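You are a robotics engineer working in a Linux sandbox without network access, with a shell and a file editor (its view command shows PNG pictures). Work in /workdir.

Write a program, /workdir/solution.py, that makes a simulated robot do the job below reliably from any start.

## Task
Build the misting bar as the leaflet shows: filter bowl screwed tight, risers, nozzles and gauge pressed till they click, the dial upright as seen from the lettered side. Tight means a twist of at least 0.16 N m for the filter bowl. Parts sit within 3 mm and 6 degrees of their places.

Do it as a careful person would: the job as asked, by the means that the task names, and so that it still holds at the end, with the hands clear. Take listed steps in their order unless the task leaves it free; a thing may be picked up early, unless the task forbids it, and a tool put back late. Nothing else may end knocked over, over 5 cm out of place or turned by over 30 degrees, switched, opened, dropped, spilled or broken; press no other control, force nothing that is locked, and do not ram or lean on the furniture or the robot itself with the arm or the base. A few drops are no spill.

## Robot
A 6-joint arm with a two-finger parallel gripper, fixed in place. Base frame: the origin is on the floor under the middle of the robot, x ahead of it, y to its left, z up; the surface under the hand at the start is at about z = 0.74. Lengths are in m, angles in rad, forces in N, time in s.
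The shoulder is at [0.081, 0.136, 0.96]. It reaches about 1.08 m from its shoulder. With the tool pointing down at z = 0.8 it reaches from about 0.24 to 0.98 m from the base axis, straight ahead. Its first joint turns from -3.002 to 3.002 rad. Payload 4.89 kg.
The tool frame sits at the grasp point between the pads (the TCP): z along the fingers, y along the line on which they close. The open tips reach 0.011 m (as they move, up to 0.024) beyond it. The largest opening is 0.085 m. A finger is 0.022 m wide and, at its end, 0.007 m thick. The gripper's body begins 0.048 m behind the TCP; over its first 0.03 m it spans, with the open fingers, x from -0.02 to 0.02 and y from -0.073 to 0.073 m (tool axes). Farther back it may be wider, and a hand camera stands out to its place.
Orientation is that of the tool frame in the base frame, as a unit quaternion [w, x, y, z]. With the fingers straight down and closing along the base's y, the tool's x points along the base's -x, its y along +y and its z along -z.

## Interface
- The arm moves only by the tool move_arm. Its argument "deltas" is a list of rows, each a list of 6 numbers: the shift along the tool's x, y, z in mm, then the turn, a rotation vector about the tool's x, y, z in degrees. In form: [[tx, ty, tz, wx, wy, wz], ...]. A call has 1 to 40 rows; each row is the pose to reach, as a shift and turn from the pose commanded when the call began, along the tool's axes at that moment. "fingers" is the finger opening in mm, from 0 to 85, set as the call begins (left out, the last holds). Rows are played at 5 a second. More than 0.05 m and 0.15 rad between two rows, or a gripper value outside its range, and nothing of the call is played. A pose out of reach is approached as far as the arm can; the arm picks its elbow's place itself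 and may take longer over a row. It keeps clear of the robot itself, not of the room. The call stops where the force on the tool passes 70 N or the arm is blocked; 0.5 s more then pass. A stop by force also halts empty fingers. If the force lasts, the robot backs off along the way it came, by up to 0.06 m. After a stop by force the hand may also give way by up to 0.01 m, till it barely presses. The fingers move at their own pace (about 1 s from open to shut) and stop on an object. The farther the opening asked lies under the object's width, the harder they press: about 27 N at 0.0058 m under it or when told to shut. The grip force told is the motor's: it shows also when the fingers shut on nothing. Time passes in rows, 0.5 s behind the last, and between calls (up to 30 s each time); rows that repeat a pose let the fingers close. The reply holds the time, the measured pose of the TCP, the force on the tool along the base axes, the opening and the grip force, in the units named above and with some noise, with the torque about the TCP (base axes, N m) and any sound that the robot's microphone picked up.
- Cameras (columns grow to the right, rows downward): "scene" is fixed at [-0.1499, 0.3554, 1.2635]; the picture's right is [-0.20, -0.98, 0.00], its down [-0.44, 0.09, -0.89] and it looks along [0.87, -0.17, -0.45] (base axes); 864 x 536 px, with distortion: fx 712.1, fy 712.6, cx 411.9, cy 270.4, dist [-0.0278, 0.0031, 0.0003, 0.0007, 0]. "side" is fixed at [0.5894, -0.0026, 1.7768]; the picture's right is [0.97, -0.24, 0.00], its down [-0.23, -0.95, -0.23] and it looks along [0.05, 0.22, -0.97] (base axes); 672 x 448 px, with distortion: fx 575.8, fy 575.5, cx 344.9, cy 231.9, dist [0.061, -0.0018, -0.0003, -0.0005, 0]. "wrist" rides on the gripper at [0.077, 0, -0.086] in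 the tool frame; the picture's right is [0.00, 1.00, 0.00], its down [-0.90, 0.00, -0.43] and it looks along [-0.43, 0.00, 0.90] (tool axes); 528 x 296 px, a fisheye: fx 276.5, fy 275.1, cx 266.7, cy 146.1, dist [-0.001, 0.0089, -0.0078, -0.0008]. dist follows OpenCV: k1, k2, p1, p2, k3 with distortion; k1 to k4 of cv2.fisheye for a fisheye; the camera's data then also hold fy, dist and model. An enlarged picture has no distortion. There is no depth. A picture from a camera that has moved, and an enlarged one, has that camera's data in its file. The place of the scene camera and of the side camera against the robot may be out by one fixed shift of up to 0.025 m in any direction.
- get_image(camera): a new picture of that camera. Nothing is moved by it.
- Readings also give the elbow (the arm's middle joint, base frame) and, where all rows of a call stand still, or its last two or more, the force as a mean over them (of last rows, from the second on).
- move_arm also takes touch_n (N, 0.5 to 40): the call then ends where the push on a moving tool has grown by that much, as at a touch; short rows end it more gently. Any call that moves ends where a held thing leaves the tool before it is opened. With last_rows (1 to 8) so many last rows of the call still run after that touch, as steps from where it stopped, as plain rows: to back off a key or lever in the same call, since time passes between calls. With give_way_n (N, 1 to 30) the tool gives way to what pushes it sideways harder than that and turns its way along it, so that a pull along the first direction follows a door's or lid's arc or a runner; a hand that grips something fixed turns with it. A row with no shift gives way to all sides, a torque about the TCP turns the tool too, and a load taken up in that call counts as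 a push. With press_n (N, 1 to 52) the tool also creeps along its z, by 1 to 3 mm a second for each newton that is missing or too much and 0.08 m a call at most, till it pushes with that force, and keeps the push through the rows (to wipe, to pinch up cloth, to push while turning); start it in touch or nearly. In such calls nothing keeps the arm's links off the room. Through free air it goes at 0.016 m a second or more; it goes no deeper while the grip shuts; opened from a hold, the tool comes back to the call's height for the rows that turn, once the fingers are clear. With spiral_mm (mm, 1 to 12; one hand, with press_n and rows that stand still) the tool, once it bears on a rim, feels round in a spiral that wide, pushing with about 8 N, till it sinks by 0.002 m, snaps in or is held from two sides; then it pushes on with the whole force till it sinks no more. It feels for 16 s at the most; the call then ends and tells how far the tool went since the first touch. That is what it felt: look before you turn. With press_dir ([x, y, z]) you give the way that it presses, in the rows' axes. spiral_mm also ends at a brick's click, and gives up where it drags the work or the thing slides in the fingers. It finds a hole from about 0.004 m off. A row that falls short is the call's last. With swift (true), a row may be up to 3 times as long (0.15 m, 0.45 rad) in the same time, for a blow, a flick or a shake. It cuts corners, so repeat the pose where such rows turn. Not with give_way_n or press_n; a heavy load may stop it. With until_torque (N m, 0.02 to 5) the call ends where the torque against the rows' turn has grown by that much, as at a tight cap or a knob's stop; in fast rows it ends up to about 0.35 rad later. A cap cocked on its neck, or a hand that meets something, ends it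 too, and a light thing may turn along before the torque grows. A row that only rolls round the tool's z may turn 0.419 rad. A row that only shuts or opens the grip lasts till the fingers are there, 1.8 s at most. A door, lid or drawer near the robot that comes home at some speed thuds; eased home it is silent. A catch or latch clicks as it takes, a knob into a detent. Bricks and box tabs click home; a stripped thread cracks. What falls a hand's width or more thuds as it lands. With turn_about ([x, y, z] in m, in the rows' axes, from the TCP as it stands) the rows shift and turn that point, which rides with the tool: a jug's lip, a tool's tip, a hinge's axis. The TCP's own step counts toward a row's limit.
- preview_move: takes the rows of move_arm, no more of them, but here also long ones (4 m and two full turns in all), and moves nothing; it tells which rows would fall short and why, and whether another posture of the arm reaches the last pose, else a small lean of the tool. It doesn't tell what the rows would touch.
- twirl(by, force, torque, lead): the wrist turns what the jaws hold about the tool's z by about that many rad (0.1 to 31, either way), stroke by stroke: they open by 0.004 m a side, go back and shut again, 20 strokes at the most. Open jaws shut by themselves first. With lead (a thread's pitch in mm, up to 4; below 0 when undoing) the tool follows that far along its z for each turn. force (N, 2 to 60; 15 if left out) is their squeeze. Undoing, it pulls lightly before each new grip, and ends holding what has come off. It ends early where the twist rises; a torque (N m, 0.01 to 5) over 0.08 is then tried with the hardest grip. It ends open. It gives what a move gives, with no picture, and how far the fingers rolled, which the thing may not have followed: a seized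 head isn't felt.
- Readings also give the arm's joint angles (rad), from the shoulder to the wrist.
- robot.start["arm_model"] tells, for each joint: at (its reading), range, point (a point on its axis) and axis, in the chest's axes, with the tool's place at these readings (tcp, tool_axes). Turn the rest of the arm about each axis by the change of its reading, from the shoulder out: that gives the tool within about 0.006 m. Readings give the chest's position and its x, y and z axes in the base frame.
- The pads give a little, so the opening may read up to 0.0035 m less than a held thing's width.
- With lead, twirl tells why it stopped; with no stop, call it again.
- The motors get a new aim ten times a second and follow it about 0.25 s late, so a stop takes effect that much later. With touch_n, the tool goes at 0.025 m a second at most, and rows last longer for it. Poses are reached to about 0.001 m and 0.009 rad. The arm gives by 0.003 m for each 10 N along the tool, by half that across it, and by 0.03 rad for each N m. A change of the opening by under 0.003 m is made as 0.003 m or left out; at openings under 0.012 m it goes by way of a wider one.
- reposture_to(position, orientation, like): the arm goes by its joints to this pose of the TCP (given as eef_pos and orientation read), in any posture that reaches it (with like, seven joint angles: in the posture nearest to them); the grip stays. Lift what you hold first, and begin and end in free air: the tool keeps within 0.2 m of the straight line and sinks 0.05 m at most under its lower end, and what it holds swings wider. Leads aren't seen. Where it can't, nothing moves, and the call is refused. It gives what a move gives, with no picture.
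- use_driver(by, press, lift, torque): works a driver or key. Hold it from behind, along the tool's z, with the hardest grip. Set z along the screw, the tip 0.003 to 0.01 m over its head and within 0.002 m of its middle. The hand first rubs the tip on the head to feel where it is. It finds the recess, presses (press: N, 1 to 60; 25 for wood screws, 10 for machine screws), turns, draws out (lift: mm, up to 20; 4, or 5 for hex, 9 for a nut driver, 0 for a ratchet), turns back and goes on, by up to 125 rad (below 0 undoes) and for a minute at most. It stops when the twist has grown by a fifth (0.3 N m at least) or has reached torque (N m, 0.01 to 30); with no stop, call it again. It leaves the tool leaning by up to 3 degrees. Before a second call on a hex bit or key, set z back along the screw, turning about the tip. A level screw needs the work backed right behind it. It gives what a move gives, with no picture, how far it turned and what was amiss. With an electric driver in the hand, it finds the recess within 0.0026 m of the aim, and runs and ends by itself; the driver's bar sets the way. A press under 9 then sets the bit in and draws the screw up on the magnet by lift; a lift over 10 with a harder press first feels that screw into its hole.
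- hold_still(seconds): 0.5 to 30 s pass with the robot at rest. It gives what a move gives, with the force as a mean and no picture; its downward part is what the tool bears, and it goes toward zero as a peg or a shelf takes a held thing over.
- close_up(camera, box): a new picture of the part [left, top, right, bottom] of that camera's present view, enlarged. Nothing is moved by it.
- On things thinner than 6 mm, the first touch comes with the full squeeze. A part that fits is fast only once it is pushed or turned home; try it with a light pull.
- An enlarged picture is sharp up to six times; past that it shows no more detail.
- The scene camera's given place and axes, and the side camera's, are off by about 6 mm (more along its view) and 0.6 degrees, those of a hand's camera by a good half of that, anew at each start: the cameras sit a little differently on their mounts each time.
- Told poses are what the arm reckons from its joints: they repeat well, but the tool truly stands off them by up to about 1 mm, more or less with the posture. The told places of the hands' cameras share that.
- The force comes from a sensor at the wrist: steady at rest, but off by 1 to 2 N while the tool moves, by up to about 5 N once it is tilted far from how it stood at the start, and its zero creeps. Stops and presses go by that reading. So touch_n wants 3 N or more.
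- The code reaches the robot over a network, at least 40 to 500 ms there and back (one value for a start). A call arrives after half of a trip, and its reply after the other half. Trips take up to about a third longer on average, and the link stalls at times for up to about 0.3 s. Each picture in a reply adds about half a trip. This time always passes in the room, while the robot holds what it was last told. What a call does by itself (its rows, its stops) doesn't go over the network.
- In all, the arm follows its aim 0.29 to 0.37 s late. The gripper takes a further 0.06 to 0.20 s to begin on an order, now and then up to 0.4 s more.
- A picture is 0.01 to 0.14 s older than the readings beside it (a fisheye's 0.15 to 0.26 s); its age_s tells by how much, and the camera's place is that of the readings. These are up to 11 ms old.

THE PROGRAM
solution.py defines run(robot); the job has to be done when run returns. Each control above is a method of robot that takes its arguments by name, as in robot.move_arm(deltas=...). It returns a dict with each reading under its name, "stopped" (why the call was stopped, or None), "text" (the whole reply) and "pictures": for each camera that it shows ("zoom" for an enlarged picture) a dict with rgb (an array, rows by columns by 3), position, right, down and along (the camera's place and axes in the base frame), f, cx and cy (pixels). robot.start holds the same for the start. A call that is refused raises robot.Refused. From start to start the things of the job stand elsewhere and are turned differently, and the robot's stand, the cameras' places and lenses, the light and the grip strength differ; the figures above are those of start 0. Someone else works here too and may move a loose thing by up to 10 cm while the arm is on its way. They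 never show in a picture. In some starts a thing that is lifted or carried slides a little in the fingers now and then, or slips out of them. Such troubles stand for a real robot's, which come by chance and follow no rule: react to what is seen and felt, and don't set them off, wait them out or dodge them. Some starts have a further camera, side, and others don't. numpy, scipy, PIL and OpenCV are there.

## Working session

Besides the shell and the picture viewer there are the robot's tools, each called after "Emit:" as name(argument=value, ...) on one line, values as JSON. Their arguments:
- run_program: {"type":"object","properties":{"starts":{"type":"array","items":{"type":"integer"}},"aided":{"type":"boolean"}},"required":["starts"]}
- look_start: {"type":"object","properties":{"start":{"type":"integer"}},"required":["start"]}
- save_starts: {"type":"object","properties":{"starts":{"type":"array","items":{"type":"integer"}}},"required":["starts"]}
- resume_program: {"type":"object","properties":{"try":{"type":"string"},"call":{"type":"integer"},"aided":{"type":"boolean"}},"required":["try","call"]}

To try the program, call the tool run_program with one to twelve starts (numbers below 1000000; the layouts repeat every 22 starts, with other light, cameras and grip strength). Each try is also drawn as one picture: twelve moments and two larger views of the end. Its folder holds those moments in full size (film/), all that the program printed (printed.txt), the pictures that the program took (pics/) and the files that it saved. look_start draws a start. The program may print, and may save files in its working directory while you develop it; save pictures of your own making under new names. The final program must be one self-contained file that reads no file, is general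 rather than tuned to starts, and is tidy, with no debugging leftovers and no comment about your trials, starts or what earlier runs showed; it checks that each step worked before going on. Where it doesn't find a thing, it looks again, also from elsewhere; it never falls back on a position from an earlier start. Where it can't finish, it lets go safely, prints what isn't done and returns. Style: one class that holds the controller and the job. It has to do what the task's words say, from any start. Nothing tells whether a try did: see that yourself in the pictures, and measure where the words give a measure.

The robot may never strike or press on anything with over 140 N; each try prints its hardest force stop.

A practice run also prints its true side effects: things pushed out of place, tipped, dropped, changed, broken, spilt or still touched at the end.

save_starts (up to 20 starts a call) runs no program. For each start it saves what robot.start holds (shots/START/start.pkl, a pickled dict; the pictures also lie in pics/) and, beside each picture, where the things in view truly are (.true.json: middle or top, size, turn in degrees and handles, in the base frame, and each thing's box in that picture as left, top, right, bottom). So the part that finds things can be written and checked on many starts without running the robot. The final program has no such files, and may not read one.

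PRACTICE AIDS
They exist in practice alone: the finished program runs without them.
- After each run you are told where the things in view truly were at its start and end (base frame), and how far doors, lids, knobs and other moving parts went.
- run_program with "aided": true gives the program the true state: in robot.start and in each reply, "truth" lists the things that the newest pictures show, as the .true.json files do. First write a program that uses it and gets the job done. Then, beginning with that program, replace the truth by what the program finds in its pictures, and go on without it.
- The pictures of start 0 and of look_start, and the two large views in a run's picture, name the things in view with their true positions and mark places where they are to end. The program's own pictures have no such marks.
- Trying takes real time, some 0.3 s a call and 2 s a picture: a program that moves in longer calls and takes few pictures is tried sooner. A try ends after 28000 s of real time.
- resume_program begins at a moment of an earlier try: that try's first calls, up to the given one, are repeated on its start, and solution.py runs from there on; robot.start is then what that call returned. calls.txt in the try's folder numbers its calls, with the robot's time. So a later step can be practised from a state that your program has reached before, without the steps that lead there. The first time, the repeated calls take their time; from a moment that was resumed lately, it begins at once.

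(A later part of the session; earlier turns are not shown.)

```bash
cd /workdir && sed -n 420,900p core.py
```

```text
    def project(self, picture, points, mount=None):
        eye, axes = self.camera(picture, mount)
        seen = (points - eye) @ axes.T
        depth = np.maximum(seen[..., 2], 0.001)
        return seen[..., :2] / depth[..., None] * picture.f + picture.centre, depth

    def rays(self, picture, pixels):
        eye, axes = self.camera(picture)
        flat = (pixels - picture.centre) / picture.f
        return eye, unit(np.column_stack([flat, np.ones(len(flat))]) @ axes)

    def lookup(self, picture, points, layer):
        """A layer's values where the points appear, and whether they are in view and not behind the hand."""
        pixels, depth = self.project(picture, points)
        size = np.array(layer.shape[1::-1]) - 1
        column, row = np.moveaxis(np.clip(np.rint(pixels), 0, size).astype(int), -1, 0)
        inside = np.all((pixels >= 0) & (pixels <= size), axis=-1)
        return layer[row, column], inside & (depth < picture.near[row, column] + 0.002)

    @staticmethod
    def blobs(picture, paint):
        """Middles and areas, in pixels, of the patches of the given colours."""
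        mask = ((picture.classes & paint > 0) & np.isinf(picture.near)).astype(np.uint8)
        if paint == ORANGE:
            mask = cv2.morphologyEx(mask, cv2.MORPH_CLOSE, np.ones((int(picture.f / 25),) * 2))
        _, _, sizes, middles = cv2.connectedComponentsWithStats(cv2.morphologyEx(mask, cv2.MORPH_OPEN, np.ones((3, 3))))
        return middles[1:], sizes[1:, cv2.CC_STAT_AREA]

    # ---- fitting shapes to pictures ----

    @staticmethod
    def depth_in(part, points):
        """How far points lie inside the part, across its axis; negative outside."""
        offset = points - part.foot
        height = offset @ part.axis
        wall = np.interp(height, part.shape.h + np.arange(len(part.shape.h)) * 1e-9, part.shape.r, -1, -1)
        return wall - np.linalg.norm(offset - height[..., None] * part.axis, axis=-1)

    @staticmethod
    def samples(part, eye):
        """Rows of a point, a contour direction and a colour: the part's rims, its outlines from the eye, its skin."""
        h, r, paint = part.shape.h, part.shape.r, part.shape.paint
        rise = (eye - part.foot) @ part.axis
        toward = eye - part.foot - rise * part.axis
        far = np.linalg.norm(toward) + 1e-9
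        toward, aside = toward / far, np.cross(part.axis, toward / far)
        rows = []

        def add(height, radius, angle, sweep=0.0, climb=0.0, flare=0.0, colour=0):
            height, radius, angle = (v.reshape(-1, 1) for v in np.broadcast_arrays(height, radius, angle))
            out = np.cos(angle) * toward + np.sin(angle) * aside
            run = sweep * (np.cos(angle) * aside - np.sin(angle) * toward) + climb * part.axis + flare * out
            rows.append(np.hstack([part.foot + height * part.axis + radius * out, run, colour + 0 * angle]))

        for k in range(len(h) - 1):
            band, flare = h[k + 1] - h[k], r[k + 1] - r[k]
            if r[k] > 0:
                add(h[k], r[k], np.linspace(0, 2 * np.pi, int(np.clip(r[k] / MM * 4, 12, 48)), endpoint=False), 1.0)
            cosine = (r[k] + flare / max(band, 1e-9) * (rise - h[k])) / far
            if band > 2.5 * MM and abs(cosine) < 1:
                share = np.linspace(0, 1, int(min(band / MM / 1.5, 24)) + 2)[1:-1, None]
                add(h[k] + share * band, r[k] + share * flare, np.arccos(cosine) * np.array([-1, 1]), 0, band, flare)
            if paint[k + 1] and np.hypot(band, flare) > 2.5 * MM:
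                share = np.linspace(0, 1, int(np.hypot(band, flare) / MM / 8) + 3)[1:-1, None]
                spread = np.linspace(-1, 1, 5) * (0.8 if band > abs(flare) else 2.5)
                add(h[k] + share * band, r[k] + share * flare, spread, colour=paint[k + 1])
        return np.vstack(rows)

    def sketch(self, parts, picture):
        """What the picture should show of the parts: contour points with their normals, and coloured skin points."""
        eye, visible = self.camera(picture)[0], []
        for part in parts:
            rows = self.samples(part, eye)
            rows = rows[self.lookup(picture, rows[:, :3], picture.near)[1]]
            sight = rows[:, None, :3] + unit(eye - rows[:, None, :3]) * np.geomspace(0.5 * MM, 0.1, 20)[:, None]
            seen = np.all(self.depth_in(part, sight) < 0.1 * MM, axis=1)
            seen[seen] = np.all(self.solids(sight[seen, 5:], parts) > -0.7 * MM, axis=1)
            seen &= rows[:, 2] > TABLE_Z - 2.5 * MM
            visible.append(rows[seen])
        rows = np.vstack(visible)
        rim, skin = rows[rows[:, 6] == 0], rows[rows[:, 6] > 0]
        if len(rim) < 12:
            return None
        pixels, depth = self.project(picture, rim[:, :3])
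        along = unit(self.project(picture, rim[:, :3] + MM * unit(rim[:, 3:6]))[0] - pixels + 1e-9)
        return Record(points=rim[:, :3], pixels=pixels, along=along, normal=along[:, ::-1] * [1, -1],
                      scale=np.mean(depth) / picture.f, skin=self.project(picture, skin[:, :3])[0],
                      paint=skin[:, 6].astype(np.uint16))

    @staticmethod
    def read(layer, pixels, how=cv2.INTER_LINEAR):
        return cv2.remap(layer, pixels.astype(np.float32), None, how, borderMode=cv2.BORDER_REPLICATE)

    def align(self, picture, sketch, slack):
        """The shift, in pixels and within the slack, at which the sketch suits the picture best, and how well."""
        step = max(int(round(0.8 * MM / sketch.scale)), 1)
        if step not in picture.blurred:
            picture.blurred[step] = cv2.GaussianBlur(picture.tones, (0, 0), 0.5 * step)
        count = int(slack / sketch.scale / step)
        shifts = step * np.mgrid[-count:count + 1, -count:count + 1].reshape(2, -1).T
        spots, stride = sketch.pixels[::2, None] + shifts, step * sketch.normal[::2, None]
        contrast = self.read(picture.blurred[step], spots + stride) - self.read(picture.blurred[step], spots - stride)
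        edges = np.tanh(np.linalg.norm(contrast, axis=2) / 0.15).mean(axis=0)
        colours = 0.5
        if len(sketch.skin):
            classes = self.read(picture.classes, sketch.skin[:, None] + shifts, cv2.INTER_NEAREST)
            colours = np.mean(classes & sketch.paint[:, None] > 0, axis=0)
        score = edges * (0.2 + 0.8 * colours)
        return shifts[np.argmax(score)], score.max()

    def edges(self, picture, sketch, shift, reach):
        """For each contour point, the pixel of the nearest strong edge and that edge's weight."""
        window = max(reach / sketch.scale, 1.5)
        steps = np.arange(-int(2 * window) - 6, int(2 * window) + 7) / 2
        spots = (sketch.pixels + shift)[:, None] + steps[:, None] * sketch.normal[:, None]
        strip = sum(self.read(picture.tones, spots + aside * sketch.along[:, None]) for aside in (-1.5, 0, 1.5)) / 3
        slope = np.linalg.norm(ndimage.gaussian_filter1d(strip, 1.6, axis=1, order=1), axis=2)
        before, here, after, steps = slope[:, :-2], slope[:, 1:-1], slope[:, 2:], steps[1:-1]
        peaks = (here >= np.maximum(before, after)) & (np.abs(steps) <= window)
        merit = peaks * np.sqrt(here) * np.exp(-0.5 * (steps / window) ** 2)
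        best = np.arange(len(merit)), np.argmax(merit, axis=1)
        fine = (after[best] - before[best]) / np.maximum(4 * here[best] - 2 * before[best] - 2 * after[best], 1e-6)
        offset = steps[best[1]] + np.clip(fine, -0.5, 0.5) / 2
        weight = np.clip(here[best] * max(0.4 * MM / sketch.scale, 1) / 0.012 - 0.3, 0, 1) * peaks[best]
        return sketch.pixels + shift + offset[:, None] * sketch.normal, weight

    def fit(self, parts, pictures, spread, slack, frame=np.eye(3), mount_spread=(), pivot=None):
        """Moves the parts as one until their contours lie on the pictures' edges; returns how well they then suit.

        spread holds the expected error of three shifts and three turns along the frame's axes. With mount_spread, the
        camera's mount is adjusted too.
        """
        pivot = np.mean([middle(part) for part in parts], axis=0) if pivot is None else pivot
        scale = np.r_[spread, mount_spread]
        total = np.zeros(len(scale))

        def moved(points, change):
            return pivot + frame @ change[:3] + (points - pivot) @ turn(frame @ change[3:6]).T

        for free, reach in ((slack, 2 * MM), (slack / 3, 1.5 * MM), (0, 1.2 * MM), (0, 0.8 * MM), (0, 0.6 * MM)):
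            misses, slopes, weights = [], [], []
            for picture in pictures:
                sketch = self.sketch(parts, picture)
                if sketch is None:
                    continue
                found, weight = self.edges(picture, sketch, self.align(picture, sketch, free)[0] if free else 0, reach)
                noise = np.hypot(0.15 * MM / sketch.scale, 0.3)
                trials = np.array([dot(self.project(picture, moved(sketch.points, change), self.mount + np.resize(
                    change[6:], 6))[0] - found, sketch.normal) / noise
                    for change in np.vstack([0 * scale, 1e-5 * np.eye(len(scale))])])
                misses.append(trials[0])
                slopes.append((trials[1:] - trials[0]).T / 1e-5 * scale)
                weights.append(weight * min(25 / len(weight), 1))
            if not misses:
                return 0.0
            miss, slope, weight = map(np.concatenate, (misses, slopes, weights))
            step = np.zeros(len(scale))
            for limit in (40, 15, 8, 5, 3.5, 3) if free else (4, 3, 2.5, 2.5):
                trust = weight / (1 + ((miss + slope @ step) / limit) ** 2) ** 2
                step = -np.linalg.solve(slope.T * trust @ slope + np.eye(len(scale)), slope.T @ (trust * miss) + total)
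            total, step = total + step, step * scale
            for part in parts:
                part.foot, part.axis = moved(part.foot, step), turn(frame @ step[3:6]) @ part.axis
            pivot = pivot + frame @ step[:3]
            self.mount = self.mount + np.resize(step[6:], 6)
        return self.suits(parts, pictures, 0)

    def suits(self, parts, pictures, slack):
        """How well the parts, as they are placed, suit the pictures that show them: from 0 to 1."""
        sketches = [(picture, self.sketch(parts, picture)) for picture in pictures]
        scores = [(self.align(picture, sketch, slack)[1], len(sketch.points)) for picture, sketch in sketches if sketch]
        return sum(score * count for score, count in scores) / (sum(count for _, count in scores) + 10)

    def photo(self, target, radius):
        """An enlarged picture from the hand camera that shows a ball about the target."""
        seen = LENS_AXES @ ((target - self.p) @ self.R - LENS)
        aside = np.hypot(seen[0], seen[1]) + 1e-9
        centre = seen[:2] / aside * np.arctan2(aside, seen[2]) * self.lens["f"] + [self.lens["cx"], self.lens["cy"]]
        size = np.array(self.lens["rgb"].shape[1::-1])
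        half = max(np.arctan2(radius, np.linalg.norm(seen)) * self.lens["f"], 40)
        centre = np.clip(centre, 10, size - 10)
        box = np.r_[np.maximum(centre - half, 0), np.minimum(centre + half, size)]
        shot = self.robot.close_up(camera="wrist", box=[int(v) for v in box])["pictures"]["zoom"]
        picture = self.develop(shot, self.wood)
        self.mask_hand(picture)
        return picture

    def viewpoint(self, target, distance, direction, roll=None):
        """Moves the camera to look at the target from as near the given direction as it can."""
        grid = np.meshgrid(np.radians([0, 15, 30, 45]), np.radians(np.arange(0, 360, 30)),
                           np.radians(np.arange(0, 360, 30)), [1.0, 1.2])
        tilt, azimuth, yaw, stretch = (g.ravel() for g in grid)
        R = turn(tilt[:, None] * heading(azimuth)) @ turn(yaw[:, None] * UP) @ np.diag([-1.0, 1.0, -1.0])
        sight = R @ unit(np.array([-0.3, 0.0, 1.0]))
        q = self.postures(target - distance * stretch[:, None] * sight - R @ LENS, R)
        cost = np.arccos(np.clip(-sight @ unit(direction), -1, 1)) + (stretch - 1) + 0.03 * np.abs(q - self.q).sum(1)
        if roll is not None:
            cost += 0.3 * np.abs(q[:, 5] - roll)
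        cost[self.clearance(q, OPEN) < 0.016] = np.inf
        return any(np.isfinite(cost[k]) and self.travel(q[k], OPEN) for k in np.argsort(cost)[:3])

    # ---- finding the bench ----

    def bench(self, x, y, z=0.0):
        """A point of the manifold's frame in the base frame."""
        return self.origin + np.stack(np.broadcast_arrays(x, y, z), -1) @ self.axes.T

    def spot_manifold(self, picture):
        """Looks for the row of brass ports on its grey plate; returns a score from 0 to 1, the origin and the axes."""
        eye, rays = self.rays(picture, np.argwhere(picture.classes & YELLOW)[:, ::-1])
        rays = rays[rays[:, 2] < -0.1]
        if not len(rays):
            return 0.0, self.origin, self.axes
        brass = eye + rays * (TABLE_Z + BAR_TOP + 0.010 - eye[2]) / rays[:, 2:]
        brass = np.unique(np.round(brass / 0.006), axis=0) * [0.006, 0.006, 0] + TABLE_Z * UP
        brass = brass[::len(brass) // 500 + 1]
        angles = np.radians(np.arange(0, 360, 2))
        origins = brass[:, None, None] - PORTS[:, None, None] * heading(angles)
        origins, angles = origins.reshape(-1, 3), np.resize(angles, origins.size // 3)
        scores = np.ones(len(origins))
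        for paint, floor, marks in (
                (NEUTRAL, 0.1, [(x, y, 0.008) for x in np.linspace(-0.175, 0.16, 4) for y in (-0.038, 0.038)]),
                (WOOD, 0.2, [(x, y, 0.0) for x in np.linspace(-0.175, 0.16, 8) for y in (-0.057, 0.057)]),
                (YELLOW, 0.3, [(x + side, side, 0.046) for x in PORTS for side in (-0.005, 0.005)]),
                (DARK, 0.2, [(SPIGOT + x, y, 0.042) for x in (-0.008, 0.008) for y in (-0.008, 0.008)]),
                (WOOD, 0.4, [(x, y, 0.0) for x in (-0.2, -0.22) for y in (-0.035, 0, 0.035)])):
            x, y, z = np.array(marks).T[:, :, None, None]
            points = origins + x * heading(angles) + y * heading(angles + np.pi / 2) + z * UP
            classes, seen = self.lookup(picture, points, picture.classes)
            scores *= floor + (1 - floor) * np.mean(seen & (classes & paint > 0), axis=0)
            best = np.argsort(-scores)[:len(scores) // 4 + 1]
            origins, angles, scores = origins[best], angles[best], scores[best]
        return scores[0], origins[0], turn(angles[0] * UP)

    def flatten(self, picture, layer, height, cell=CELL):
        """A layer of the picture as a map of the bench, for what lies at the given height."""
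        eye, axes = self.camera(picture)
        lens = np.array([[picture.f, 0, picture.centre[0]], [0, picture.f, picture.centre[1]], [0, 0, 1]])
        plane = np.column_stack([cell * self.axes[:, :2], self.bench(*MAP_CORNER, height) - eye])
        size = [round(side / cell) for side in MAP_SIZE]
        return cv2.warpPerspective(layer, lens @ axes @ plane, size, flags=cv2.INTER_NEAREST | cv2.WARP_INVERSE_MAP)

    def place_manifold(self, origin, axes):
        """Takes this as the manifold's pose, and puts its body, ports and spigot there."""
        self.origin, self.axes = origin, axes
        self.body = [Record(middle=self.bench(*(low + high) / 2), half=(high - low) / 2, axes=axes) for low, high in BODY]
        self.fittings = [piece("port", self.bench(x, 0, BAR_TOP)) for x in PORTS]
        self.fittings.append(piece("spigot", self.bench(SPIGOT, 0, BAR_TOP)))

    def register(self, pictures, slack, mount_spread=()):
        """Fits the manifold's pose to the pictures; returns how well it then suits them."""
        spread = [slack, slack, MM, 0.0003, 0.0003, 4 * slack]
        score = self.fit(self.fittings, pictures, spread, slack, mount_spread=mount_spread)
        along = self.fittings[-1].foot - self.fittings[0].foot
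        axes = turn(np.arctan2(along[1], along[0]) * UP)
        self.place_manifold(self.fittings[2].foot - axes @ [PORTS[2], 0, BAR_TOP], axes)
        return score

    def find_racks(self, pictures):
        """Finds the racks, which lie along the manifold, by their edges and by being redder than the table."""
        sums = 0.0
        for picture in pictures:
            wooden = (picture.classes & WOOD > 0) & np.isinf(picture.near)
            redness = picture.tones[..., 1] - 0.4 * picture.tones[..., 2]
            layers = self.flatten(picture, np.dstack([wooden, redness, picture.tones[..., 0]]), RACK_TOP, MM)
            wooden, redness, light = cv2.split(layers)
            slopes = [np.tanh(np.abs(cv2.Sobel(light, -1, *way, ksize=5)) / 2) for way in ((1, 0), (0, 1))]
            sums = sums + np.dstack([wooden, np.clip(redness / 0.03, 0, 1), *slopes]) * wooden[..., None]
        redness, ends, sides = cv2.split(sums[..., 1:] / np.maximum(sums[..., :1], 2))
        self.racks = []
        for length, width in RACKS:
            end, side = cv2.blur(ends, (1, width)), cv2.blur(sides, (length, 1))
            score = (cv2.blur(redness, (length, width)) * np.roll(end, length // 2, 1) * np.roll(end, -length // 2, 1)
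                     * np.roll(side, width // 2, 0) * np.roll(side, -width // 2, 0))
            row, column = np.unravel_index(score.argmax(), score.shape)
            if score[row, column] > 0.06:
                redness[row - width:row + width, column - length // 2:column + length // 2] = 0
                centre = self.bench(*(MAP_CORNER + MM * np.array([column, row])), RACK_TOP / 2)
                self.racks.append(Record(middle=centre, half=np.r_[length * MM, width * MM, RACK_TOP] / 2,
                                         axes=self.axes))

    # ---- finding the parts ----

    def sightings(self, pictures, paint, form):
        """Points where patches of this colour, about the size of this shape, are seen from several sides."""
        views = []
        for picture in pictures:
            middles, areas = self.blobs(picture, paint)
            eye, rays = self.rays(picture, middles)
            areas = areas * ((eye[2] - self.origin[2]) / picture.f / rays[:, 2]) ** 2 / form.radius
            keep = (rays[:, 2] < -0.3) & (areas > 0.8 * form.radius) & (areas < 3 * form.length + 5 * form.radius)
            if keep.any():
                views.append((eye, rays[keep]))
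        if not views:
            return []
        heights = self.origin[2] + np.arange(2, 170, 2) * MM
        points = np.vstack([eye + rays[:, None] * ((heights - eye[2]) / rays[:, 2:])[..., None] for eye, rays in views])
        votes = 0.0
        for eye, rays in views:
            miss = dot(points - eye, points - eye) - ((points - eye) @ rays.T).max(axis=2) ** 2
            votes = votes + np.exp(-miss / (0.002 + 0.1 * form.length) ** 2)
        points, votes = points[np.arange(len(points)), votes.argmax(axis=1)], votes.max(axis=1)
        share = votes / np.maximum(sum(self.lookup(picture, points, picture.near)[1] for picture in pictures), 2)
        found = []
        for k in np.argsort(-votes):
            if votes[k] > 1.4 and share[k] > 0.25 and all(np.linalg.norm(points[k] - p) > 0.015 for p in found):
                found.append(points[k])
        return found

    def recognise(self, name, point, height, pictures):
        """The part in the pose that suits the pictures best, with this height of its axis near the point."""
        pictures = [picture for picture in pictures if self.lookup(picture, point, picture.near)[1]]
        trials = [piece(name, point - height * axis, axis)
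                  for axis in np.vstack([UP, -UP, heading(np.radians(np.arange(0, 360, 20)))])]
        trials += [piece(name, np.r_[point[:2], self.origin[2] + level]) for level in (0, RACK_TOP - STEM)]
        for trial in trials:
            low, high, radius = trial.shape.bands
            lowest = np.minimum(low * trial.axis[2], high * trial.axis[2]) - radius * np.hypot(*trial.axis[:2])
            trial.foot[2] = max(trial.foot[2], self.origin[2] - lowest.min())
        for few, keep in ((pictures[::len(pictures) // 2 + 1], 8), (pictures, 3)):
            trials = sorted(trials, key=lambda trial: -self.suits([trial], few, 0.004))[:keep]
        for trial in trials:
            trial.score = self.fit([trial], pictures, [0.005] * 3 + [0.15] * 3, 0.004)
        part = max(trials, key=lambda trial: trial.score)
        if name == "cartridge" and part.axis[2] < 0:
            part.foot, part.axis = part.foot + part.axis * part.shape.length, -part.axis
        return part

    def plausible(self, part):
        """Whether the part rests on something and shares its place with nothing else."""
        skin = self.samples(part, part.foot + UP)[:, :3]
        support = min(self.solids(skin, [part], 0.01).min(), skin[:, 2].min() - TABLE_Z)
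        return (part.score > 0.45 and support < 0.005 and middle(part)[2] > TABLE_Z + 0.001
                and self.solids(middle(part), [part]) > 0.001)

    def find_parts(self, names, pictures):
        """Adds to the known parts those of the given names that the pictures show; a name may come more than once."""
        for name in dict.fromkeys(names):
            found = []
            for paint, height in SHAPES[name].keys:
                for point in self.sightings(pictures, paint, SHAPES[name]):
                    if sum(part.score > 0.65 for part in found) >= names.count(name):
                        break
                    taken = any(self.gap_to(part, point) < 0.002 and part.score > 0.6 for part in found)
                    if not taken and self.solids(point) > 0.001 and not self.on_map(self.clutter, point):
                        found += filter(self.plausible, [self.recognise(name, point, height * MM, pictures)])
            found.sort(key=lambda part: -part.score)
            for _ in range(names.count(name)):
                self.parts += [part for part in found if self.plausible(part) and not any(part is known for known in self.parts)][:1]

    # ---- mapping what else is in the way ----

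    def on_map(self, layer, points):
        cells = np.rint((((points - self.origin) @ self.axes)[..., :2] - MAP_CORNER) / CELL).astype(int)
        column, row = np.moveaxis(np.clip(cells, 0, [len(MAP_X) - 1, len(MAP_Y) - 1]), -1, 0)
        return layer[row, column]

    def hidden(self, pictures, heights):
        """For each height, the cells that no picture sees through to the bare table or to a known thing."""
        corners = np.mgrid[-1:2:2, -1:2:2, -1:2:2].reshape(3, -1).T
        hidden = np.ones((len(heights), len(MAP_Y), len(MAP_X)), bool)
        for picture in pictures:
            bare = (picture.classes & WOOD > 0) & (picture.tones[..., 1] + picture.tones[..., 2] > -0.07)
            bare = (bare & (picture.tones[..., 0] > -0.35)).astype(np.uint8)
            known = [box.middle + corners * box.half @ box.axes.T for box in self.body + self.racks]
            known += [self.samples(part, picture.position)[:, :3] for part in self.fittings + self.parts]
            for pixels, depth in (self.project(picture, points) for points in known):
                if depth.min() > 0.05:
                    outline = cv2.convexHull(pixels.astype(np.int32))
                    cv2.polylines(cv2.fillConvexPoly(bare, outline, 1), [outline], True, 1, 9)
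            bare = cv2.erode(bare * np.isinf(picture.near), np.ones((3, 3)))
            bare = cv2.morphologyEx(bare, cv2.MORPH_OPEN, np.ones((9, 9)))
            hidden &= [self.flatten(picture, bare, height) == 0 for height in heights]
        return hidden

    def find_clutter(self, pictures):
        """Marks the cells that lie off the table or under big things such as the leaflet."""
        hidden = self.hidden(pictures, [0.0])[0]
        self.clutter = cv2.morphologyEx(hidden.astype(np.uint8), cv2.MORPH_OPEN, np.ones((17, 17))) > 0
        self.table_end = MAP_X[np.sum(~hidden, axis=0) * CELL > 0.15].max()
        self.table_front = MAP_Y[np.sum(~hidden, axis=1) * CELL > 0.25].min()

    def map_obstacles(self, pictures):
        """Works out the distance to everything on the table that is neither the manifold, a rack nor a part."""
        x, y = np.meshgrid(MAP_X, MAP_Y)
        heights = np.arange(0, CLUTTER_TOP, 2 * CELL)
        blocked = self.hidden(pictures, heights) & (y > self.table_front + 0.015) & (x < self.table_end - 0.015)
        footprint = ndimage.binary_opening(blocked[0] & blocked[1], np.ones((5, 5)))
        near = ndimage.distance_transform_edt(~footprint) * CELL < 0.045
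        for level, height in enumerate(heights):
            blocked[level] &= near if height < 0.14 else blocked[level - 1]
        # The leaflet stands behind the manifold and leans back from its lower edge.
        labels = ndimage.label(self.clutter & (y > 0.04) & (y < 0.3) & (x < self.table_end - 0.015))[0]
        behind = labels[(labels > 0) & (np.abs(x) < 0.2)]
        if len(behind) * CELL ** 2 > 0.005:
            leaflet = labels == np.bincount(behind).argmax()
            columns = leaflet.any(axis=0)
            slope, offset = stats.theilslopes(MAP_Y[leaflet.argmax(axis=0)][columns], MAP_X[columns], method="joint")[:2]
            above = heights[:, None, None] > 0.012 + LEAFLET_SLOPE * (y - offset - slope * x)
            blocked &= ~(above & (ndimage.distance_transform_edt(~leaflet) * CELL < 0.05))
        blocked = ndimage.binary_opening(blocked, np.ones((1, 2, 2)))[:, ::2, ::2]
        self.distances = ndimage.distance_transform_edt(~blocked).astype(np.float32) * 2 * CELL - CELL

    # ---- surveying ----

    def fixed_views(self):
        """Pictures from the cameras in the room, and then from the hand as it turns on the spot."""
        for camera, shot in self.robot.start["pictures"].items():
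            if camera != "wrist":
                box = [0, 0, *shot["rgb"].shape[1::-1]]
                yield self.develop(self.robot.close_up(camera=camera, box=box)["pictures"]["zoom"])
        for roll in (0.0, -1.4, -2.8, 1.4, 2.8):
            self.follow(self.between([self.q, np.r_[self.q[:5], roll]]), fingers=OPEN / MM)
            yield self.photo(self.p + self.R @ [0, 0, 0.3], 0.5)

    def find_manifold(self):
        """Spots the manifold from afar and makes sure of it from above; returns that picture."""
        self.shift(max(TABLE_Z + 0.34 - self.p[2], 0) * UP, 0.04)
        for picture in self.fixed_views():
            for _ in range(3):
                score, origin, axes = self.spot_manifold(picture)
                if score < 0.17:
                    break
                self.place_manifold(origin, axes)
                if np.isfinite(picture.near).any() and score > 0.28 and self.register([picture], 0.012) > 0.2:
                    return picture
                self.viewpoint(self.origin, 0.46, self.axes @ [0, -0.5, 1], 0.0)
                picture = self.photo(self.origin, 0.36)
        raise RuntimeError("the manifold is nowhere to be seen")

    def sweep(self):
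        """Looks at the whole bench from many sides; yields each picture."""
        for (x, y), lean, roll in SURVEY:
            if self.viewpoint(self.bench(x, y), 0.46, self.axes @ np.r_[lean, 1], roll):
                yield self.photo(self.bench(x, y), 0.30)

    def survey(self):
        """Learns where the manifold, the racks, the parts and all else stand, and how the hand camera sits."""
        views, close_ups = [self.find_manifold()], []
        self.wood = views[0].wood
        self.find_clutter(views)
        for view in self.sweep():
            views.append(view)
            if len(views) < 4:
                self.find_clutter(views)
            ports = min(self.bench(np.array([-0.1, 0.09]), 0, BAR_TOP), key=lambda p: np.linalg.norm(p - self.p))
            if 2 < len(views) < 10:
                close_ups.append(self.photo(ports, 0.09))
        if self.register(views + close_ups, 0.014, [0.003] * 3 + [0.006] * 3) < 0.3:
            raise RuntimeError("the manifold cannot be measured")
        self.find_racks(views)
        self.find_clutter(views)
        self.find_parts(KIT, views)
        self.map_obstacles(views)

    def forget(self, part):
        """Drops a part from the known ones, and notes where to look for it."""
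        self.parts = [other for other in self.parts if other is not part]
        self.last_seen = np.r_[middle(part)[:2], self.origin[2]]
        self.held = None if part is self.held else self.held

    def loose(self, name):
        return [part for part in self.parts if part.name == name and not part.seated]

    def take_stock(self, pictures):
        """Forgets loose parts that the pictures no longer show in their places, and looks for all that are missing."""
        for part in [part for part in self.parts if not part.seated]:
            showing = [picture for picture in pictures if self.lookup(picture, middle(part), picture.near)[1]]
            if len(showing) > 1 and self.suits([part], showing, 0.002) < 0.35:
                self.forget(part)
        missing = list(KIT)
        for part in self.parts:
            missing.remove(part.name)
        self.find_parts(missing, pictures)

    def locate(self, name):
        """A loose part of this name. Where a part has gone missing, it looks there first, and then everywhere."""
        if self.last_seen is not None:
            spot, self.last_seen, pictures = self.last_seen, None, []
            for lean in ((0, -0.7), (0.5, 0.2), (-0.5, 0.2), (0, 0)):
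                if self.viewpoint(spot, 0.34, self.axes @ np.r_[lean, 1]):
```

```bash
cd /workdir && sed -n 900,1435p core.py
```

```text
                if self.viewpoint(spot, 0.34, self.axes @ np.r_[lean, 1]):
                    pictures.append(self.photo(spot, 0.19))
            self.take_stock(pictures)
            self.last_seen = None
        if not self.loose(name):
            self.take_stock(list(self.sweep()))
        if not self.loose(name):
            raise RuntimeError("it is nowhere to be seen")
        return max(self.loose(name), key=lambda part: part.score)

    def study(self, part, first=None):
        """Measures a part anew, in any pose, from here and from a little aside; returns the pictures."""
        radius = part.shape.length / 2 + 0.02
        pictures = [first or self.photo(middle(part), radius)]
        shifts = np.array([(0, 1, 0), (0, -1, 0), (1, 0, 0), (-1, 0, 0)]) @ self.R.T * [0.045, 0.045, 0] + 0.02 * UP
        q = self.postures(self.p + shifts, np.repeat(self.R[None], len(shifts), 0))
        best = np.argmax(self.clearance(q, OPEN, reach=0.015) - 0.0001 * np.arange(len(q)))
        if np.all(np.isfinite(q[best])) and self.travel(q[best], OPEN):
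            pictures.append(self.photo(middle(part), radius))
        others, self.parts = self.parts, [other for other in self.parts if other is not part]
        found = piece(part.name, part.foot, part.axis)
        found.score = self.fit([found], pictures, [0.004] * 3 + [0.1] * 3, 0.008)
        if not part.seated:
            found = max(found, self.recognise(part.name, middle(found), part.shape.length / 2, pictures),
                        key=lambda trial: trial.score + 0.03 * trial.axis[2])
        present = min(self.suits([found], [picture], 0) for picture in pictures) > 0.4
        self.parts = others
        if not present:
            self.forget(part)
            raise RuntimeError("it is not where it was")
        part.foot, part.axis, part.score = found.foot, found.axis, found.score
        return pictures

    # ---- planning grasps ----

    def grasps(self, form):
        """Ways to hold a shape across its axis: its foot and axis in the tool frame, and how firm the hold is."""
        grid = np.meshgrid(np.radians(np.arange(-165, 181, 15)), np.array([-7.5, -4, 0, 4, 7.5]) * MM,
                           np.array([0.5, 2, 3.5, 5, 6.5, 8, 10, 13, 18]) * MM)
        angle, aside, deep = (g.ravel() for g in grid)
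        axis = np.stack([np.sin(angle), 0 * angle, -np.cos(angle)], -1)
        foot = np.stack([aside, 0 * aside, self.tip(form.girth) - deep], -1) - form.grip * axis
        heights = np.arange(0.25, form.length / MM, 0.5) * MM
        line = foot[:, None] + heights[:, None] * axis[:, None]
        back = self.tip(form.girth) - line[..., 2]
        on_pad = np.minimum.reduce([0.011 - np.abs(line[..., 0]), back, 0.037 - back])
        excess = np.interp(heights, form.h, form.r) - form.girth / 2
        contact = np.sum(np.clip(on_pad / 0.005, 0, 1) * (np.abs(excess) < 0.3 * MM), axis=1) * 0.5 * MM
        keep = (contact > 2 * MM) & ~np.any((on_pad > -0.003) & (excess > 0.3 * MM), axis=1)
        firm = np.sqrt(np.minimum(contact / min(contact.max(), 0.02), 1)) - 8 * np.abs(aside) - 2 * np.abs(deep - 0.013)
        return Record(foot=foot[keep], axis=axis[keep], firm=firm[keep], central=(aside == 0)[keep] & (deep[keep] > 0.009))

    def poses(self, grasps, foot, axis):
        """Tool poses for each grasp, at each azimuth about the axis, of a part that is placed thus."""
        first = across(axis)[0] if abs(axis[2]) < 0.9 else unit(np.cross(axis, np.cross(self.R[:, 1], axis)))
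        y = turn(AZIMUTHS[:, None] * axis) @ first
        world = np.stack([np.cross(y, axis), y, 0 * y + axis], -1)
        inner = np.reshape(grasps.axis, (-1, 3))
        y = unit([0, 1, 0] - inner * inner[:, 1:2])
        R = world @ np.stack([np.cross(y, inner), y, inner], -2)[:, None]
        return foot - (R @ np.reshape(grasps.foot, (-1, 1, 3, 1)))[..., 0], R

    @staticmethod
    def uprightness(R):
        """Zero for a tool that points straight down, less as it leans, and minus infinity where it leans too far."""
        return np.where(R[..., 2, 2] < -0.2, -0.3 * np.arccos(np.clip(-R[..., 2, 2], -1, 1)) ** 2, -np.inf)

    def ease(self, p, R, part, opening, rise, placed=True):
        """How well tool poses suit closing on the part, and rising from there: 0 at best, minus infinity at worst."""
        size, p, R = p.shape[:-1], p.reshape(-1, 3), R.reshape(-1, 3, 3)
        ease, closed = self.uprightness(R), min(part.shape.girth, opening)
        lowest = p[:, 2] + R[:, 2, 2] * self.tip(closed) - np.abs(R[:, 2, :2]) @ [0.011, closed / 2 + 0.007]
        ease[lowest < TABLE_Z] = -np.inf
        rows = np.flatnonzero(np.isfinite(ease))
        low, high = self.postures(p[rows], R[rows]), self.postures(p[rows] + rise * UP, R[rows])
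        gap = np.where(np.abs(high - low).sum(axis=1) < 2, 1.0, -1.0)
        for q, width, skip in ((low, opening, [] if placed else [part]), (low, closed, [part]),
                               ((low + high) / 2, opening, [part]), (high, opening, [part])):
            good = gap > 0.8 * MM
            if good.any():
                gap[good] = np.minimum(gap[good], self.clearance(q[good], width, skip, 0.005))
        strain = np.maximum(0.6 - high[:, 2], 0) + np.maximum(np.abs(low[:, 4] - 1.5) - 0.8, 0)
        cost = 1.2 * (1 - gap / 0.005) ** 2 + strain + 0.02 * np.abs(high - self.q).sum(axis=1)
        ease[rows] -= np.where(gap > 0.8 * MM, cost, np.inf)
        return ease.reshape(size)

    def rests(self, part):
        """Poses in which the part could lie in the open; those with its top toward the robot come first."""
        spots = self.bench(*np.meshgrid(MAP_X[::4], MAP_Y[MAP_Y > self.table_front + 0.07][::4])).reshape(-1, 3)
        free = np.minimum.reduce([self.solids(spots + 0.01 * UP, [part], 0.08), self.room(spots + 0.01 * UP),
                                  self.room(spots + 0.1 * UP) - 0.06])
        merit = free - 0.15 * np.abs(np.linalg.norm((spots - SHOULDER)[:, :2], axis=1) - 0.62)
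        merit -= 0.02 * np.linalg.norm(spots - part.foot, axis=1)
        places = []
        for _ in range(3):
            places.append(np.r_[spots[np.argmax(merit), :2], TABLE_Z + part.shape.radius])
            merit[np.linalg.norm(spots - places[-1], axis=1) < 0.1] = -np.inf
        rests = []
        for angles in ([0], [50, -50], [100, -100], [180]):
            for place in places:
                axes = heading(np.arctan2(*(SHOULDER - place)[1::-1]) + np.radians(angles))
                rests += [piece(part.name, place - axis * part.shape.length / 2, axis) for axis in axes]
        return rests

    def choose(self, part, goal, least=-np.inf, lift=MM):
        """The best grasp that takes the part to this height over the goal, if there is one of the least merit."""
        grasps, best = self.grasps(part.shape), None
        p, R = self.poses(grasps, part.foot, part.axis)
        goal_p, goal_R = self.poses(grasps, goal.foot + lift * UP, goal.axis)
        bound = grasps.firm + self.uprightness(R).max(axis=1) + self.uprightness(goal_R).max(axis=1)
        for spare, handicap in ((0.014, 0.0), (0.008, 0.1)):
            opening = 2 * part.shape.radius + spare
            for rows in np.array_split(np.argsort(-bound), 16):
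                rows = rows[bound[rows] - handicap > least + 0.15]
                if not len(rows):
                    break
                lifting = self.ease(p[rows], R[rows], part, opening, HOVER)
                merit = grasps.firm[rows] + lifting.max(axis=1) - handicap
                good = merit > least
                merit[good] += self.ease(goal_p[rows[good]], goal_R[rows[good]], part, part.shape.girth + 0.01,
                                         part.shape.entry + 0.02, False).max(axis=1)
                if merit.max() > least:
                    least, pose = merit.max(), (rows[np.argmax(merit)], np.argmax(lifting[np.argmax(merit)]))
                    best = Record(p=p[pose], R=R[pose], opening=opening, merit=least, goal=goal)
        return best

    def plan(self, part, goal):
        """A grasp that takes the part to its goal, or else to a rest from which it can be taken better; or None."""
        best = self.choose(part, goal)
        least = best.merit if best else -np.inf
        if least > -0.3:
            return best
        for rest in self.rests(part):
            # What stands on its head is let go leaning, and falls over.
            axis = unit(rest.axis - 0.45 * UP * (part.axis[2] < -0.7))
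            there = self.choose(part, piece(part.name, rest.foot - axis[2] * part.shape.length * UP, axis),
                                least + 0.3, 0.006)
            if there:
                kept, self.parts = self.parts, [rest if other is part else other for other in self.parts]
                onward, self.parts = self.choose(rest, goal, least + 0.3), kept
                merit = min(there.merit, onward.merit) - 0.3 if onward else min(there.merit, 0) - 1.5
                if merit > least:
                    best, least = there, merit
                if onward and onward.merit > min(there.merit, -0.3):
                    break
        return best

    # ---- handling ----

    def go(self, p, R, width):
        """Travels to a tool pose."""
        q = self.postures(p[None], R[None])[0]
        if not (np.all(np.isfinite(q)) and self.travel(q, width)):
            raise RuntimeError("the way is blocked")

    def shift(self, offset, step=0.015, **options):
        return self.play(*self.line(self.aim[0] + offset, self.aim[1], step), **options)

    def wait(self, rows=1, **options):
        return self.play(*(np.repeat(pose[None], rows, 0) for pose in self.aim), **options)

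    def over(self, p, R):
        """The lowest point well over a tool pose at which the hand has room to open wide."""
        points = p + np.r_[HOVER:0.17:0.02, 0.04, 0.02, 0.0][:, None] * UP
        q = self.postures(points, np.repeat(R[None], len(points), 0))
        return points[np.argmax(self.clearance(q, OPEN, [self.held], 0.01))]

    def rise(self):
        """Lifts the hand straight up into free air."""
        self.play(*self.line(self.over(*self.aim), self.aim[1], 0.015))

    def zero_load(self):
        self.tare, self.load = self.tare + self.load, np.zeros(6)

    def unload(self):
        """Backs off by as much as the arm has given under its load."""
        force = self.load[:3] @ self.R
        if np.linalg.norm(force) > 4:
            self.shift(self.R @ (force * [0.2, 0.2, 0.4]) * MM, 0.01)

    def clasp(self, part, p, R, opening):
        """Comes down on the part from above with the fingers open, and closes them on it."""
        self.go(p + HOVER * UP, R, opening)
        self.zero_load()
        if not self.play(*self.line(p, R, 0.005), touch_n=6):
            if self.p[2] - p[2] > 0.003:
                raise RuntimeError("the fingers met something")
            self.shift(0.001 * UP)
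        self.close(part, opening)

    def close(self, part, opening):
        self.wait(fingers=0)
        if abs(self.width + 0.0005 - part.shape.girth) > 0.003:
            self.wait(2)
        if abs(self.width + 0.0005 - part.shape.girth) > 0.003:
            self.wait(fingers=opening / MM)
            raise RuntimeError("the fingers did not close on it")
        axis = unit(part.axis @ self.R * [1, 0, 1])
        held_at = (part.foot + part.shape.grip * part.axis - self.p) @ self.R * [1, 0, 1]
        self.held, self.grip = part, Record(foot=held_at - part.shape.grip * axis, axis=axis, width=self.width)

    def release(self):
        """Lets go without pushing or pulling, and lifts the hand clear."""
        self.unload()
        part, self.held = self.held, None
        self.wait(fingers=(part.shape.girth + 0.01) / MM)
        self.rise()

    def roll_free(self, part):
        """Rolls a lying part under the shut fingertips, away from whatever is too close beside it."""
        side, centre = across(part.axis)[0], part.foot + part.shape.grip * part.axis
        probes = centre + np.array([[[1.0]], [[-1.0]]]) * side * (part.shape.radius + np.array([[0.008], [0.025]]))
        gaps = np.minimum(self.solids(probes, [part], 0.02), self.room(probes)).sum(axis=1)
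        side = side if gaps[0] > gaps[1] else -side
        lean, flip, ahead = (g.ravel() for g in np.meshgrid(np.radians([0, 20, -20, 40, -40]), [1, -1], [-4, -1, 2]))
        R = turn(lean[:, None] * side) @ np.stack([np.cross(side, -UP), side, -UP], -1) * np.stack(
            [flip, flip, 1 + 0 * flip], -1)[:, None]
        edge = np.stack([-0.011 * np.sign(np.round(R[:, 2, 0], 3)), 0 * lean, 0 * lean + self.tip(0)], -1)
        p = centre + part.shape.girth / 2 * UP + ahead[:, None] * MM * side - (R @ edge[..., None])[..., 0]
        ease = self.ease(p, R, part, 0.0, 0.03, False) - 0.03 * ahead
        if abs(part.axis[2]) > 0.5 or not np.isfinite(ease).any():
            raise RuntimeError("there is no way to grasp it")
        best = np.argmax(ease)
        travel = (6 - ahead[best]) * MM
        for _ in range(2):
            self.go(p[best] + 0.03 * UP, R[best], 0.0)
            self.wait(fingers=0)
            self.shift(-0.034 * UP, 0.002, touch_n=4)
            self.shift(2 * travel * side, 0.003, press_n=5, press_dir=(-UP @ self.R).tolist())
            self.shift(0.03 * UP, 0.005)
            part.foot, p[best] = part.foot + travel * side, p[best] + (travel - (4 + ahead[best]) * MM) * side
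            travel = 0.01

    def pick(self, part, goal):
        """Measures the part from close by and lifts it; returns the pose that this grasp can take it to."""
        plan = self.plan(part, goal)
        for attempt in range(6):
            if plan:
                self.go(self.over(plan.p, plan.R), plan.R, OPEN)
            else:
                self.viewpoint(middle(part), 0.22, UP)
            self.study(part)
            plan = self.plan(part, goal)
            if plan is None or plan.merit < -0.6 and abs(part.axis[2]) < 0.5 and attempt < 2 and self.hemmed_in(part):
                self.roll_free(part)
                plan = self.plan(part, goal)
            elif np.trace(self.R.T @ plan.R) > 1 + 2 * np.cos(0.6) or attempt > 2:
                self.clasp(part, plan.p, plan.R, plan.opening)
                self.shift(HOVER * UP, 0.012)
                return plan.goal
        raise RuntimeError("there is no way to grasp it")

    def hemmed_in(self, part):
        """Whether something is in the way of a finger on either side of a lying part."""
        beside = np.array([[1], [-1]]) * across(part.axis)[0] * (part.shape.radius + 0.008)
        return self.solids(part.foot + part.shape.grip * part.axis + beside, [part], 0.02).min() < 0.012

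    def check_grip(self):
        """Looks whether the held part has slid in the fingers, and if so measures how it sits now."""
        part = self.held
        picture = self.photo(middle(part), part.shape.length / 2 + 0.015)
        pivot = part.foot + part.shape.grip * part.axis
        kept, self.parts = self.parts, [other for other in self.parts if other is not part]
        still = piece(part.name, part.foot, part.axis)
        still.score = self.fit([still], [picture], [0.0007] * 3 + [0.005] * 3, 0.0015, self.R, pivot=pivot)
        trials = [piece(part.name, pivot + swing @ (part.foot - pivot), swing @ part.axis)
                  for swing in turn(np.radians(np.arange(-60, 61, 6))[:, None] * self.R[:, 1])]
        trials = sorted(trials, key=lambda trial: -self.suits([trial], [picture], 0.008))[:3]
        for trial in trials:
            spread = [0.004, 0.001, 0.004, 0.01, 0.06, 0.01]
            trial.score = self.fit([trial], [picture], spread, 0.008, self.R, pivot=pivot)
        self.parts, best = kept, max(trials, key=lambda trial: trial.score)
        if best.score > max(still.score + 0.08, 0.45):
            self.grip.foot, self.grip.axis = (best.foot - self.p) @ self.R * [1, 0, 1], unit(best.axis @ self.R * [1, 0, 1])
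            part.foot, part.axis = self.p + self.R @ self.grip.foot, self.R @ self.grip.axis
        picture.part = best if best.score > still.score else still
        picture.still, picture.best = still, best
        return picture

    def bring(self, goal, height, lift=MM):
        """Carries the held part to this height over the goal, however it has come to sit in the fingers."""
        part = self.held
        for _ in range(4):
            p, R = self.poses(self.grip, goal.foot + lift * UP, goal.axis)
            ease = self.ease(p[0], R[0], part, part.shape.girth + 0.01, height, False)
            if not np.isfinite(ease).any():
                raise RuntimeError("it sits badly in the fingers")
            self.go(p[0, np.argmax(ease)] + (height - lift) * UP, R[0, np.argmax(ease)], self.width)
            picture = self.check_grip()
            if np.linalg.norm(part.foot - goal.foot - height * UP) < 0.008 and part.axis @ goal.axis > np.cos(0.15):
                return picture
        raise RuntimeError("it keeps moving in the fingers")

    def lower(self, goal, height, step, **options):
        """Moves the held part in a straight line to this height over the goal; True if nothing stopped it."""
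        R = turn(np.cross(self.aim[1] @ self.grip.axis, goal.axis)) @ self.aim[1]
        return self.play(*self.line(goal.foot + height * UP - R @ self.grip.foot, R, step), **options)

    def lay_down(self, rest):
        self.bring(rest, 0.025, 0.006)
        self.zero_load()
        self.lower(rest, -0.003, 0.002, touch_n=3)
        self.release()

    def press(self, force, rows=8, **options):
        return self.wait(rows, press_n=force, press_dir=(-UP @ self.R).tolist(), **options)

    def insert(self, goal, stop):
        """Slides the held part onto its seat, to this height over it, feeling for the way in if it lands on the rim."""
        part, entry = self.held, self.held.shape.entry
        picture = self.bring(goal, entry + 0.02)
        if part.name == "gauge":
            swing = turn(self.dial_error(picture.part, picture) * UP)
            R = swing @ turn(np.cross(part.axis, UP)) @ self.R
            p = goal.foot - R @ self.grip.foot
            if self.ease(p, R, part, part.shape.girth + 0.01, entry + 0.02, False) > -1.0:
                self.go(p + (entry + 0.02) * UP, R, self.width)
        self.lower(goal, entry + 0.008, 0.006)
        self.zero_load()
        self.clicked = False
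        self.lower(goal, stop, 0.003, touch_n=5)
        for options in ({}, {"spiral_mm": 4}, None):
            if self.clicked or part.foot[2] - goal.foot[2] < stop + 0.008:
                return
            if options is not None:
                self.press(7, 5, **options)
        raise RuntimeError("it does not go in")

    def swivel(self, part, angle, **options):
        """Turns the hand about the part's upright axis."""
        swings = turn(np.linspace(0, angle, int(abs(angle) / 0.14) + 2)[1:, None] * UP)
        return self.play(part.foot + swings @ (self.aim[0] - part.foot), swings @ self.aim[1], **options)

    def grip_to_turn(self, part, angle, opening):
        """Grips the part on its seat such that it can be turned; returns how much of the angle one stroke allows."""
        grasps = self.grasps(part.shape)
        p, R = (pose[grasps.central] for pose in self.poses(grasps, part.foot, UP))
        ease = self.ease(p, R, part, opening, HOVER)
        q = self.joints(p.reshape(-1, 3), R.reshape(-1, 3, 3)).reshape(*ease.shape, 6)
        way, best = int(np.sign(angle)) or 1, (-np.inf, None, 0)
        smooth = np.abs(np.roll(q, -way, 1) - q).sum(axis=2) < 1.5
        for steps in range(1, min(int(abs(angle) / AZIMUTHS[1]) + 2, 20)):
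            ease = np.where(smooth, np.minimum(ease, np.roll(ease, -way, 1)), -np.inf)
            reach = min(steps * AZIMUTHS[1], abs(angle))
            merit = grasps.firm[grasps.central, None] + ease + 0.5 * np.log(reach + 0.01)
            if merit.max() > best[0]:
                best = merit.max(), np.unravel_index(merit.argmax(), merit.shape), way * reach
        if best[1] is None:
            raise RuntimeError("there is no room to turn it")
        self.clasp(part, p[best[1]], R[best[1]], opening)
        return best[2]

    def push(self, part):
        """Presses the part home from above with the shut fingertips."""
        angle = np.radians([0, 15, -15, 30, -30])
        axis = np.stack([np.sin(angle), 0 * angle, -np.cos(angle)], -1)
        touch = np.stack([-0.005 * np.sign(angle), 0 * angle, 0 * angle + self.tip(0)], -1)
        p, R = self.poses(Record(foot=touch - part.shape.length * axis, axis=axis), part.foot, UP)
        ease = self.ease(p, R, part, 0.0, 0.04, False)
        if not np.isfinite(ease).any():
            raise RuntimeError("there is no room to push it")
        best = np.unravel_index(ease.argmax(), ease.shape)
        self.go(p[best] + 0.03 * UP, R[best], 0.0)
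        self.wait(fingers=0)
        self.zero_load()
        self.shift(-0.036 * UP, 0.002, touch_n=4)
        self.press(36 if part.shape.clicks else 8, 12)
        self.unload()
        self.rise()

    # ---- the job ----

    def dial_error(self, gauge, picture):
        """The turn about the vertical that would set the dial upright, read from its red needle."""
        first = unit(np.cross(np.cross(gauge.axis, self.axes[:, 0]), gauge.axis))
        grid = np.mgrid[-140:141, -140:141].transpose(1, 2, 0) * 0.1 * MM
        face = gauge.foot + gauge.shape.length * gauge.axis + grid @ [first, np.cross(gauge.axis, first)]
        tint, seen = self.lookup(picture, face, picture.tones[..., 1])
        seen &= np.linalg.norm(grid, axis=2) < 0.014
        red = tint[seen] - np.median(tint[seen]) if seen.mean() > 0.4 else np.zeros(1)
        if np.percentile(red, 99.5) < 0.08:
            raise RuntimeError("its dial cannot be read")
        spots = grid[seen][red > 0.45 * np.percentile(red, 99.5)]
        way = cv2.fitLine((spots / MM).astype(np.float32), cv2.DIST_HUBER, 0.3, 0.001, 0.001)[:2, 0]
        way = way * np.sign(way @ spots.mean(axis=0))
        return (NEEDLE - np.arctan2(way[1], way[0]) + np.pi) % (2 * np.pi) - np.pi

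    def set_dial(self, gauge):
        """Turns the gauge in its port, before it is pressed home, until the dial is upright."""
        for _ in range(12):
            if self.held:
                picture = self.check_grip()
                error = self.dial_error(picture.part, picture)
                if abs(error) < np.radians(1.5):
                    return
                if abs(error) < 0.2:
                    self.swivel(gauge, error)
                    continue
                self.release()
            else:
                self.viewpoint(middle(gauge), 0.2, UP)
                error = self.dial_error(gauge, self.study(gauge)[0])
            gauge.foot, gauge.axis = self.bench(PORTS[4], 0, BAR_TOP + 0.003), UP
            self.swivel(gauge, self.grip_to_turn(gauge, error, gauge.shape.girth + 0.012))
        raise RuntimeError("its dial does not come upright")

    def tighten(self, bowl, goal):
        """Screws the bowl down, stroke by stroke, until it resists with more than the twist that is asked for."""
        if self.held:
            self.release()
        opening = bowl.shape.girth + 0.02
        bowl.foot, bowl.axis = goal.foot + THREAD_DEPTH * UP, UP
        stroke = self.grip_to_turn(bowl, -2 * np.pi, opening)
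        start = self.aim
        for _ in range(int(5 * 2 * np.pi / -stroke) + 1):
            self.zero_load()
            tight = not self.swivel(bowl, stroke, until_torque=0.22) and self.resists(bowl)
            self.held = None
            self.wait(fingers=opening / MM)
            if tight:
                return self.rise()
            bowl.foot, bowl.axis = goal.foot + THREAD_DEPTH * UP, UP
            turned = np.arctan2(np.cross(start[1][:, 1], self.R[:, 1])[2], start[1][:, 1] @ self.R[:, 1])
            self.swivel(bowl, (0.3 - turned) % (2 * np.pi) - 0.3)
            self.play(*self.line(*start, 0.01))
            self.close(bowl, opening)
        self.release()
        raise RuntimeError("it does not come tight")

    def resists(self, bowl):
        """Turns the bowl on in small steps; True once it holds against the twist that counts as tight."""
        for _ in range(8):
            self.swivel(bowl, -0.06)
            if self.load[5] + np.cross(self.p - bowl.foot, self.load[:3])[2] > TIGHT:
                return True
        return False

    @staticmethod
    def upright_on(part, goal):
        """Whether the part stands in its seat, home or not."""
        offset = part.foot - goal.foot
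        return np.hypot(*offset[:2]) < 0.003 and part.axis[2] > np.cos(0.12) and abs(offset[2]) < 0.011

    def secure(self, part, goal):
        """Takes a part that is in its seat the rest of the way, lets go of it and checks that it is home."""
        if part.name == "bowl":
            self.tighten(part, goal)
        elif part.name == "gauge" and not self.clicked:
            self.set_dial(part)
        for force in (22, 28):
            if self.held and part.shape.clicks and not self.clicked:
                self.press(force)
        if self.held:
            self.release()
        for pushes in range(3):
            self.wait(fingers=OPEN / MM)
            pressed = self.clicked or pushes or not part.shape.clicks
            part.foot, part.axis = goal.foot, UP
            glance = self.photo(middle(part), part.shape.length / 2 + 0.02)
            part.score = self.suits([part], [glance], 0.002)
            if part.score < 0.6 or part.name == "bowl" or part.shape.clicks and not self.clicked:
                self.study(part, glance)
            if not self.upright_on(part, goal):
                raise RuntimeError("it is not in its seat")
            if pressed and part.foot[2] - goal.foot[2] < 0.003:
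                part.foot, part.axis, part.seated = goal.foot, UP, True
                return
            if part.name == "bowl" or pushes == 2:
                raise RuntimeError("it is not home")
            self.push(part)

    def install(self, goal):
        """Fits a part of the goal's kind in the goal's pose."""
        name, failures = goal.name, 0
        stop = {"bowl": THREAD_DEPTH - 0.001, "gauge": 0.004}.get(name, -0.001)
        self.clicked = False
        for _ in range(10):
            try:
                if self.held and failures > 1:
                    failures = 0
                    self.set_aside()
                part = self.held or self.locate(name)
                part = next((other for other in self.loose(name) if self.upright_on(other, goal)), part)
                if not self.held and not self.upright_on(part, goal):
                    reached = self.pick(part, goal)
                    if reached is not goal:
                        self.lay_down(reached)
                        continue
                if self.held:
                    self.insert(goal, stop)
                return self.secure(part, goal)
            except RuntimeError as trouble:
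                print(f"{name}: {trouble}")
                failures += 1
                self.back_off(goal)
        raise RuntimeError(f"the {name} could not be fitted")

    def back_off(self, goal):
        """Gets the hand into free air after a step went wrong; a part that is in its seat is left there."""
        try:
            if self.held and self.upright_on(self.held, goal):
                self.release()
            elif self.p[2] < TABLE_Z + 0.25:
                self.rise()
        except RuntimeError as trouble:
            print(f"{goal.name}: {trouble}")

    def set_aside(self):
        """Lays the held part down in the open."""
        part = self.held
        self.check_grip()
        rests = self.rests(part)
        rests += [piece(part.name, np.r_[middle(rest)[:2], TABLE_Z]) for rest in rests[:3]]
        ease = [self.ease(*self.poses(self.grip, rest.foot + 0.006 * UP, rest.axis), part, part.shape.girth + 0.01,
                          0.03, False).max() - 0.02 * k for k, rest in enumerate(rests)]
        self.lay_down(rests[np.argmax(ease)])

    def steps(self):
        """The parts in the leaflet's order, each in the pose in which it is to end."""
        steps = [("cartridge", SPIGOT, 0.010), ("bowl", SPIGOT, 0.0), ("gauge", PORTS[4], 0.002)]
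        risers = sorted((SHAPES[f"{colour} riser"].length + 0.002, colour, x) for colour, x in zip(COLOURS, PORTS))
        steps += [(f"{colour} riser", x, 0.002) for _, colour, x in risers]
        steps += [("strainer", x, top - 0.015) for top, _, x in risers]
        steps += [(f"{colour} nozzle", x, top - 0.011) for top, colour, x in risers]
        return [piece(name, self.bench(x, 0, BAR_TOP + z)) for name, x, z in steps]

    def done(self, goal):
        return any(part.seated and part.name == goal.name and self.upright_on(part, goal) for part in self.parts)

    def build(self):
        """Fits the parts in the leaflet's order."""
        if not self.parts:
            self.survey()
        for goal in self.steps():
            if not self.done(goal):
                self.install(goal)
```

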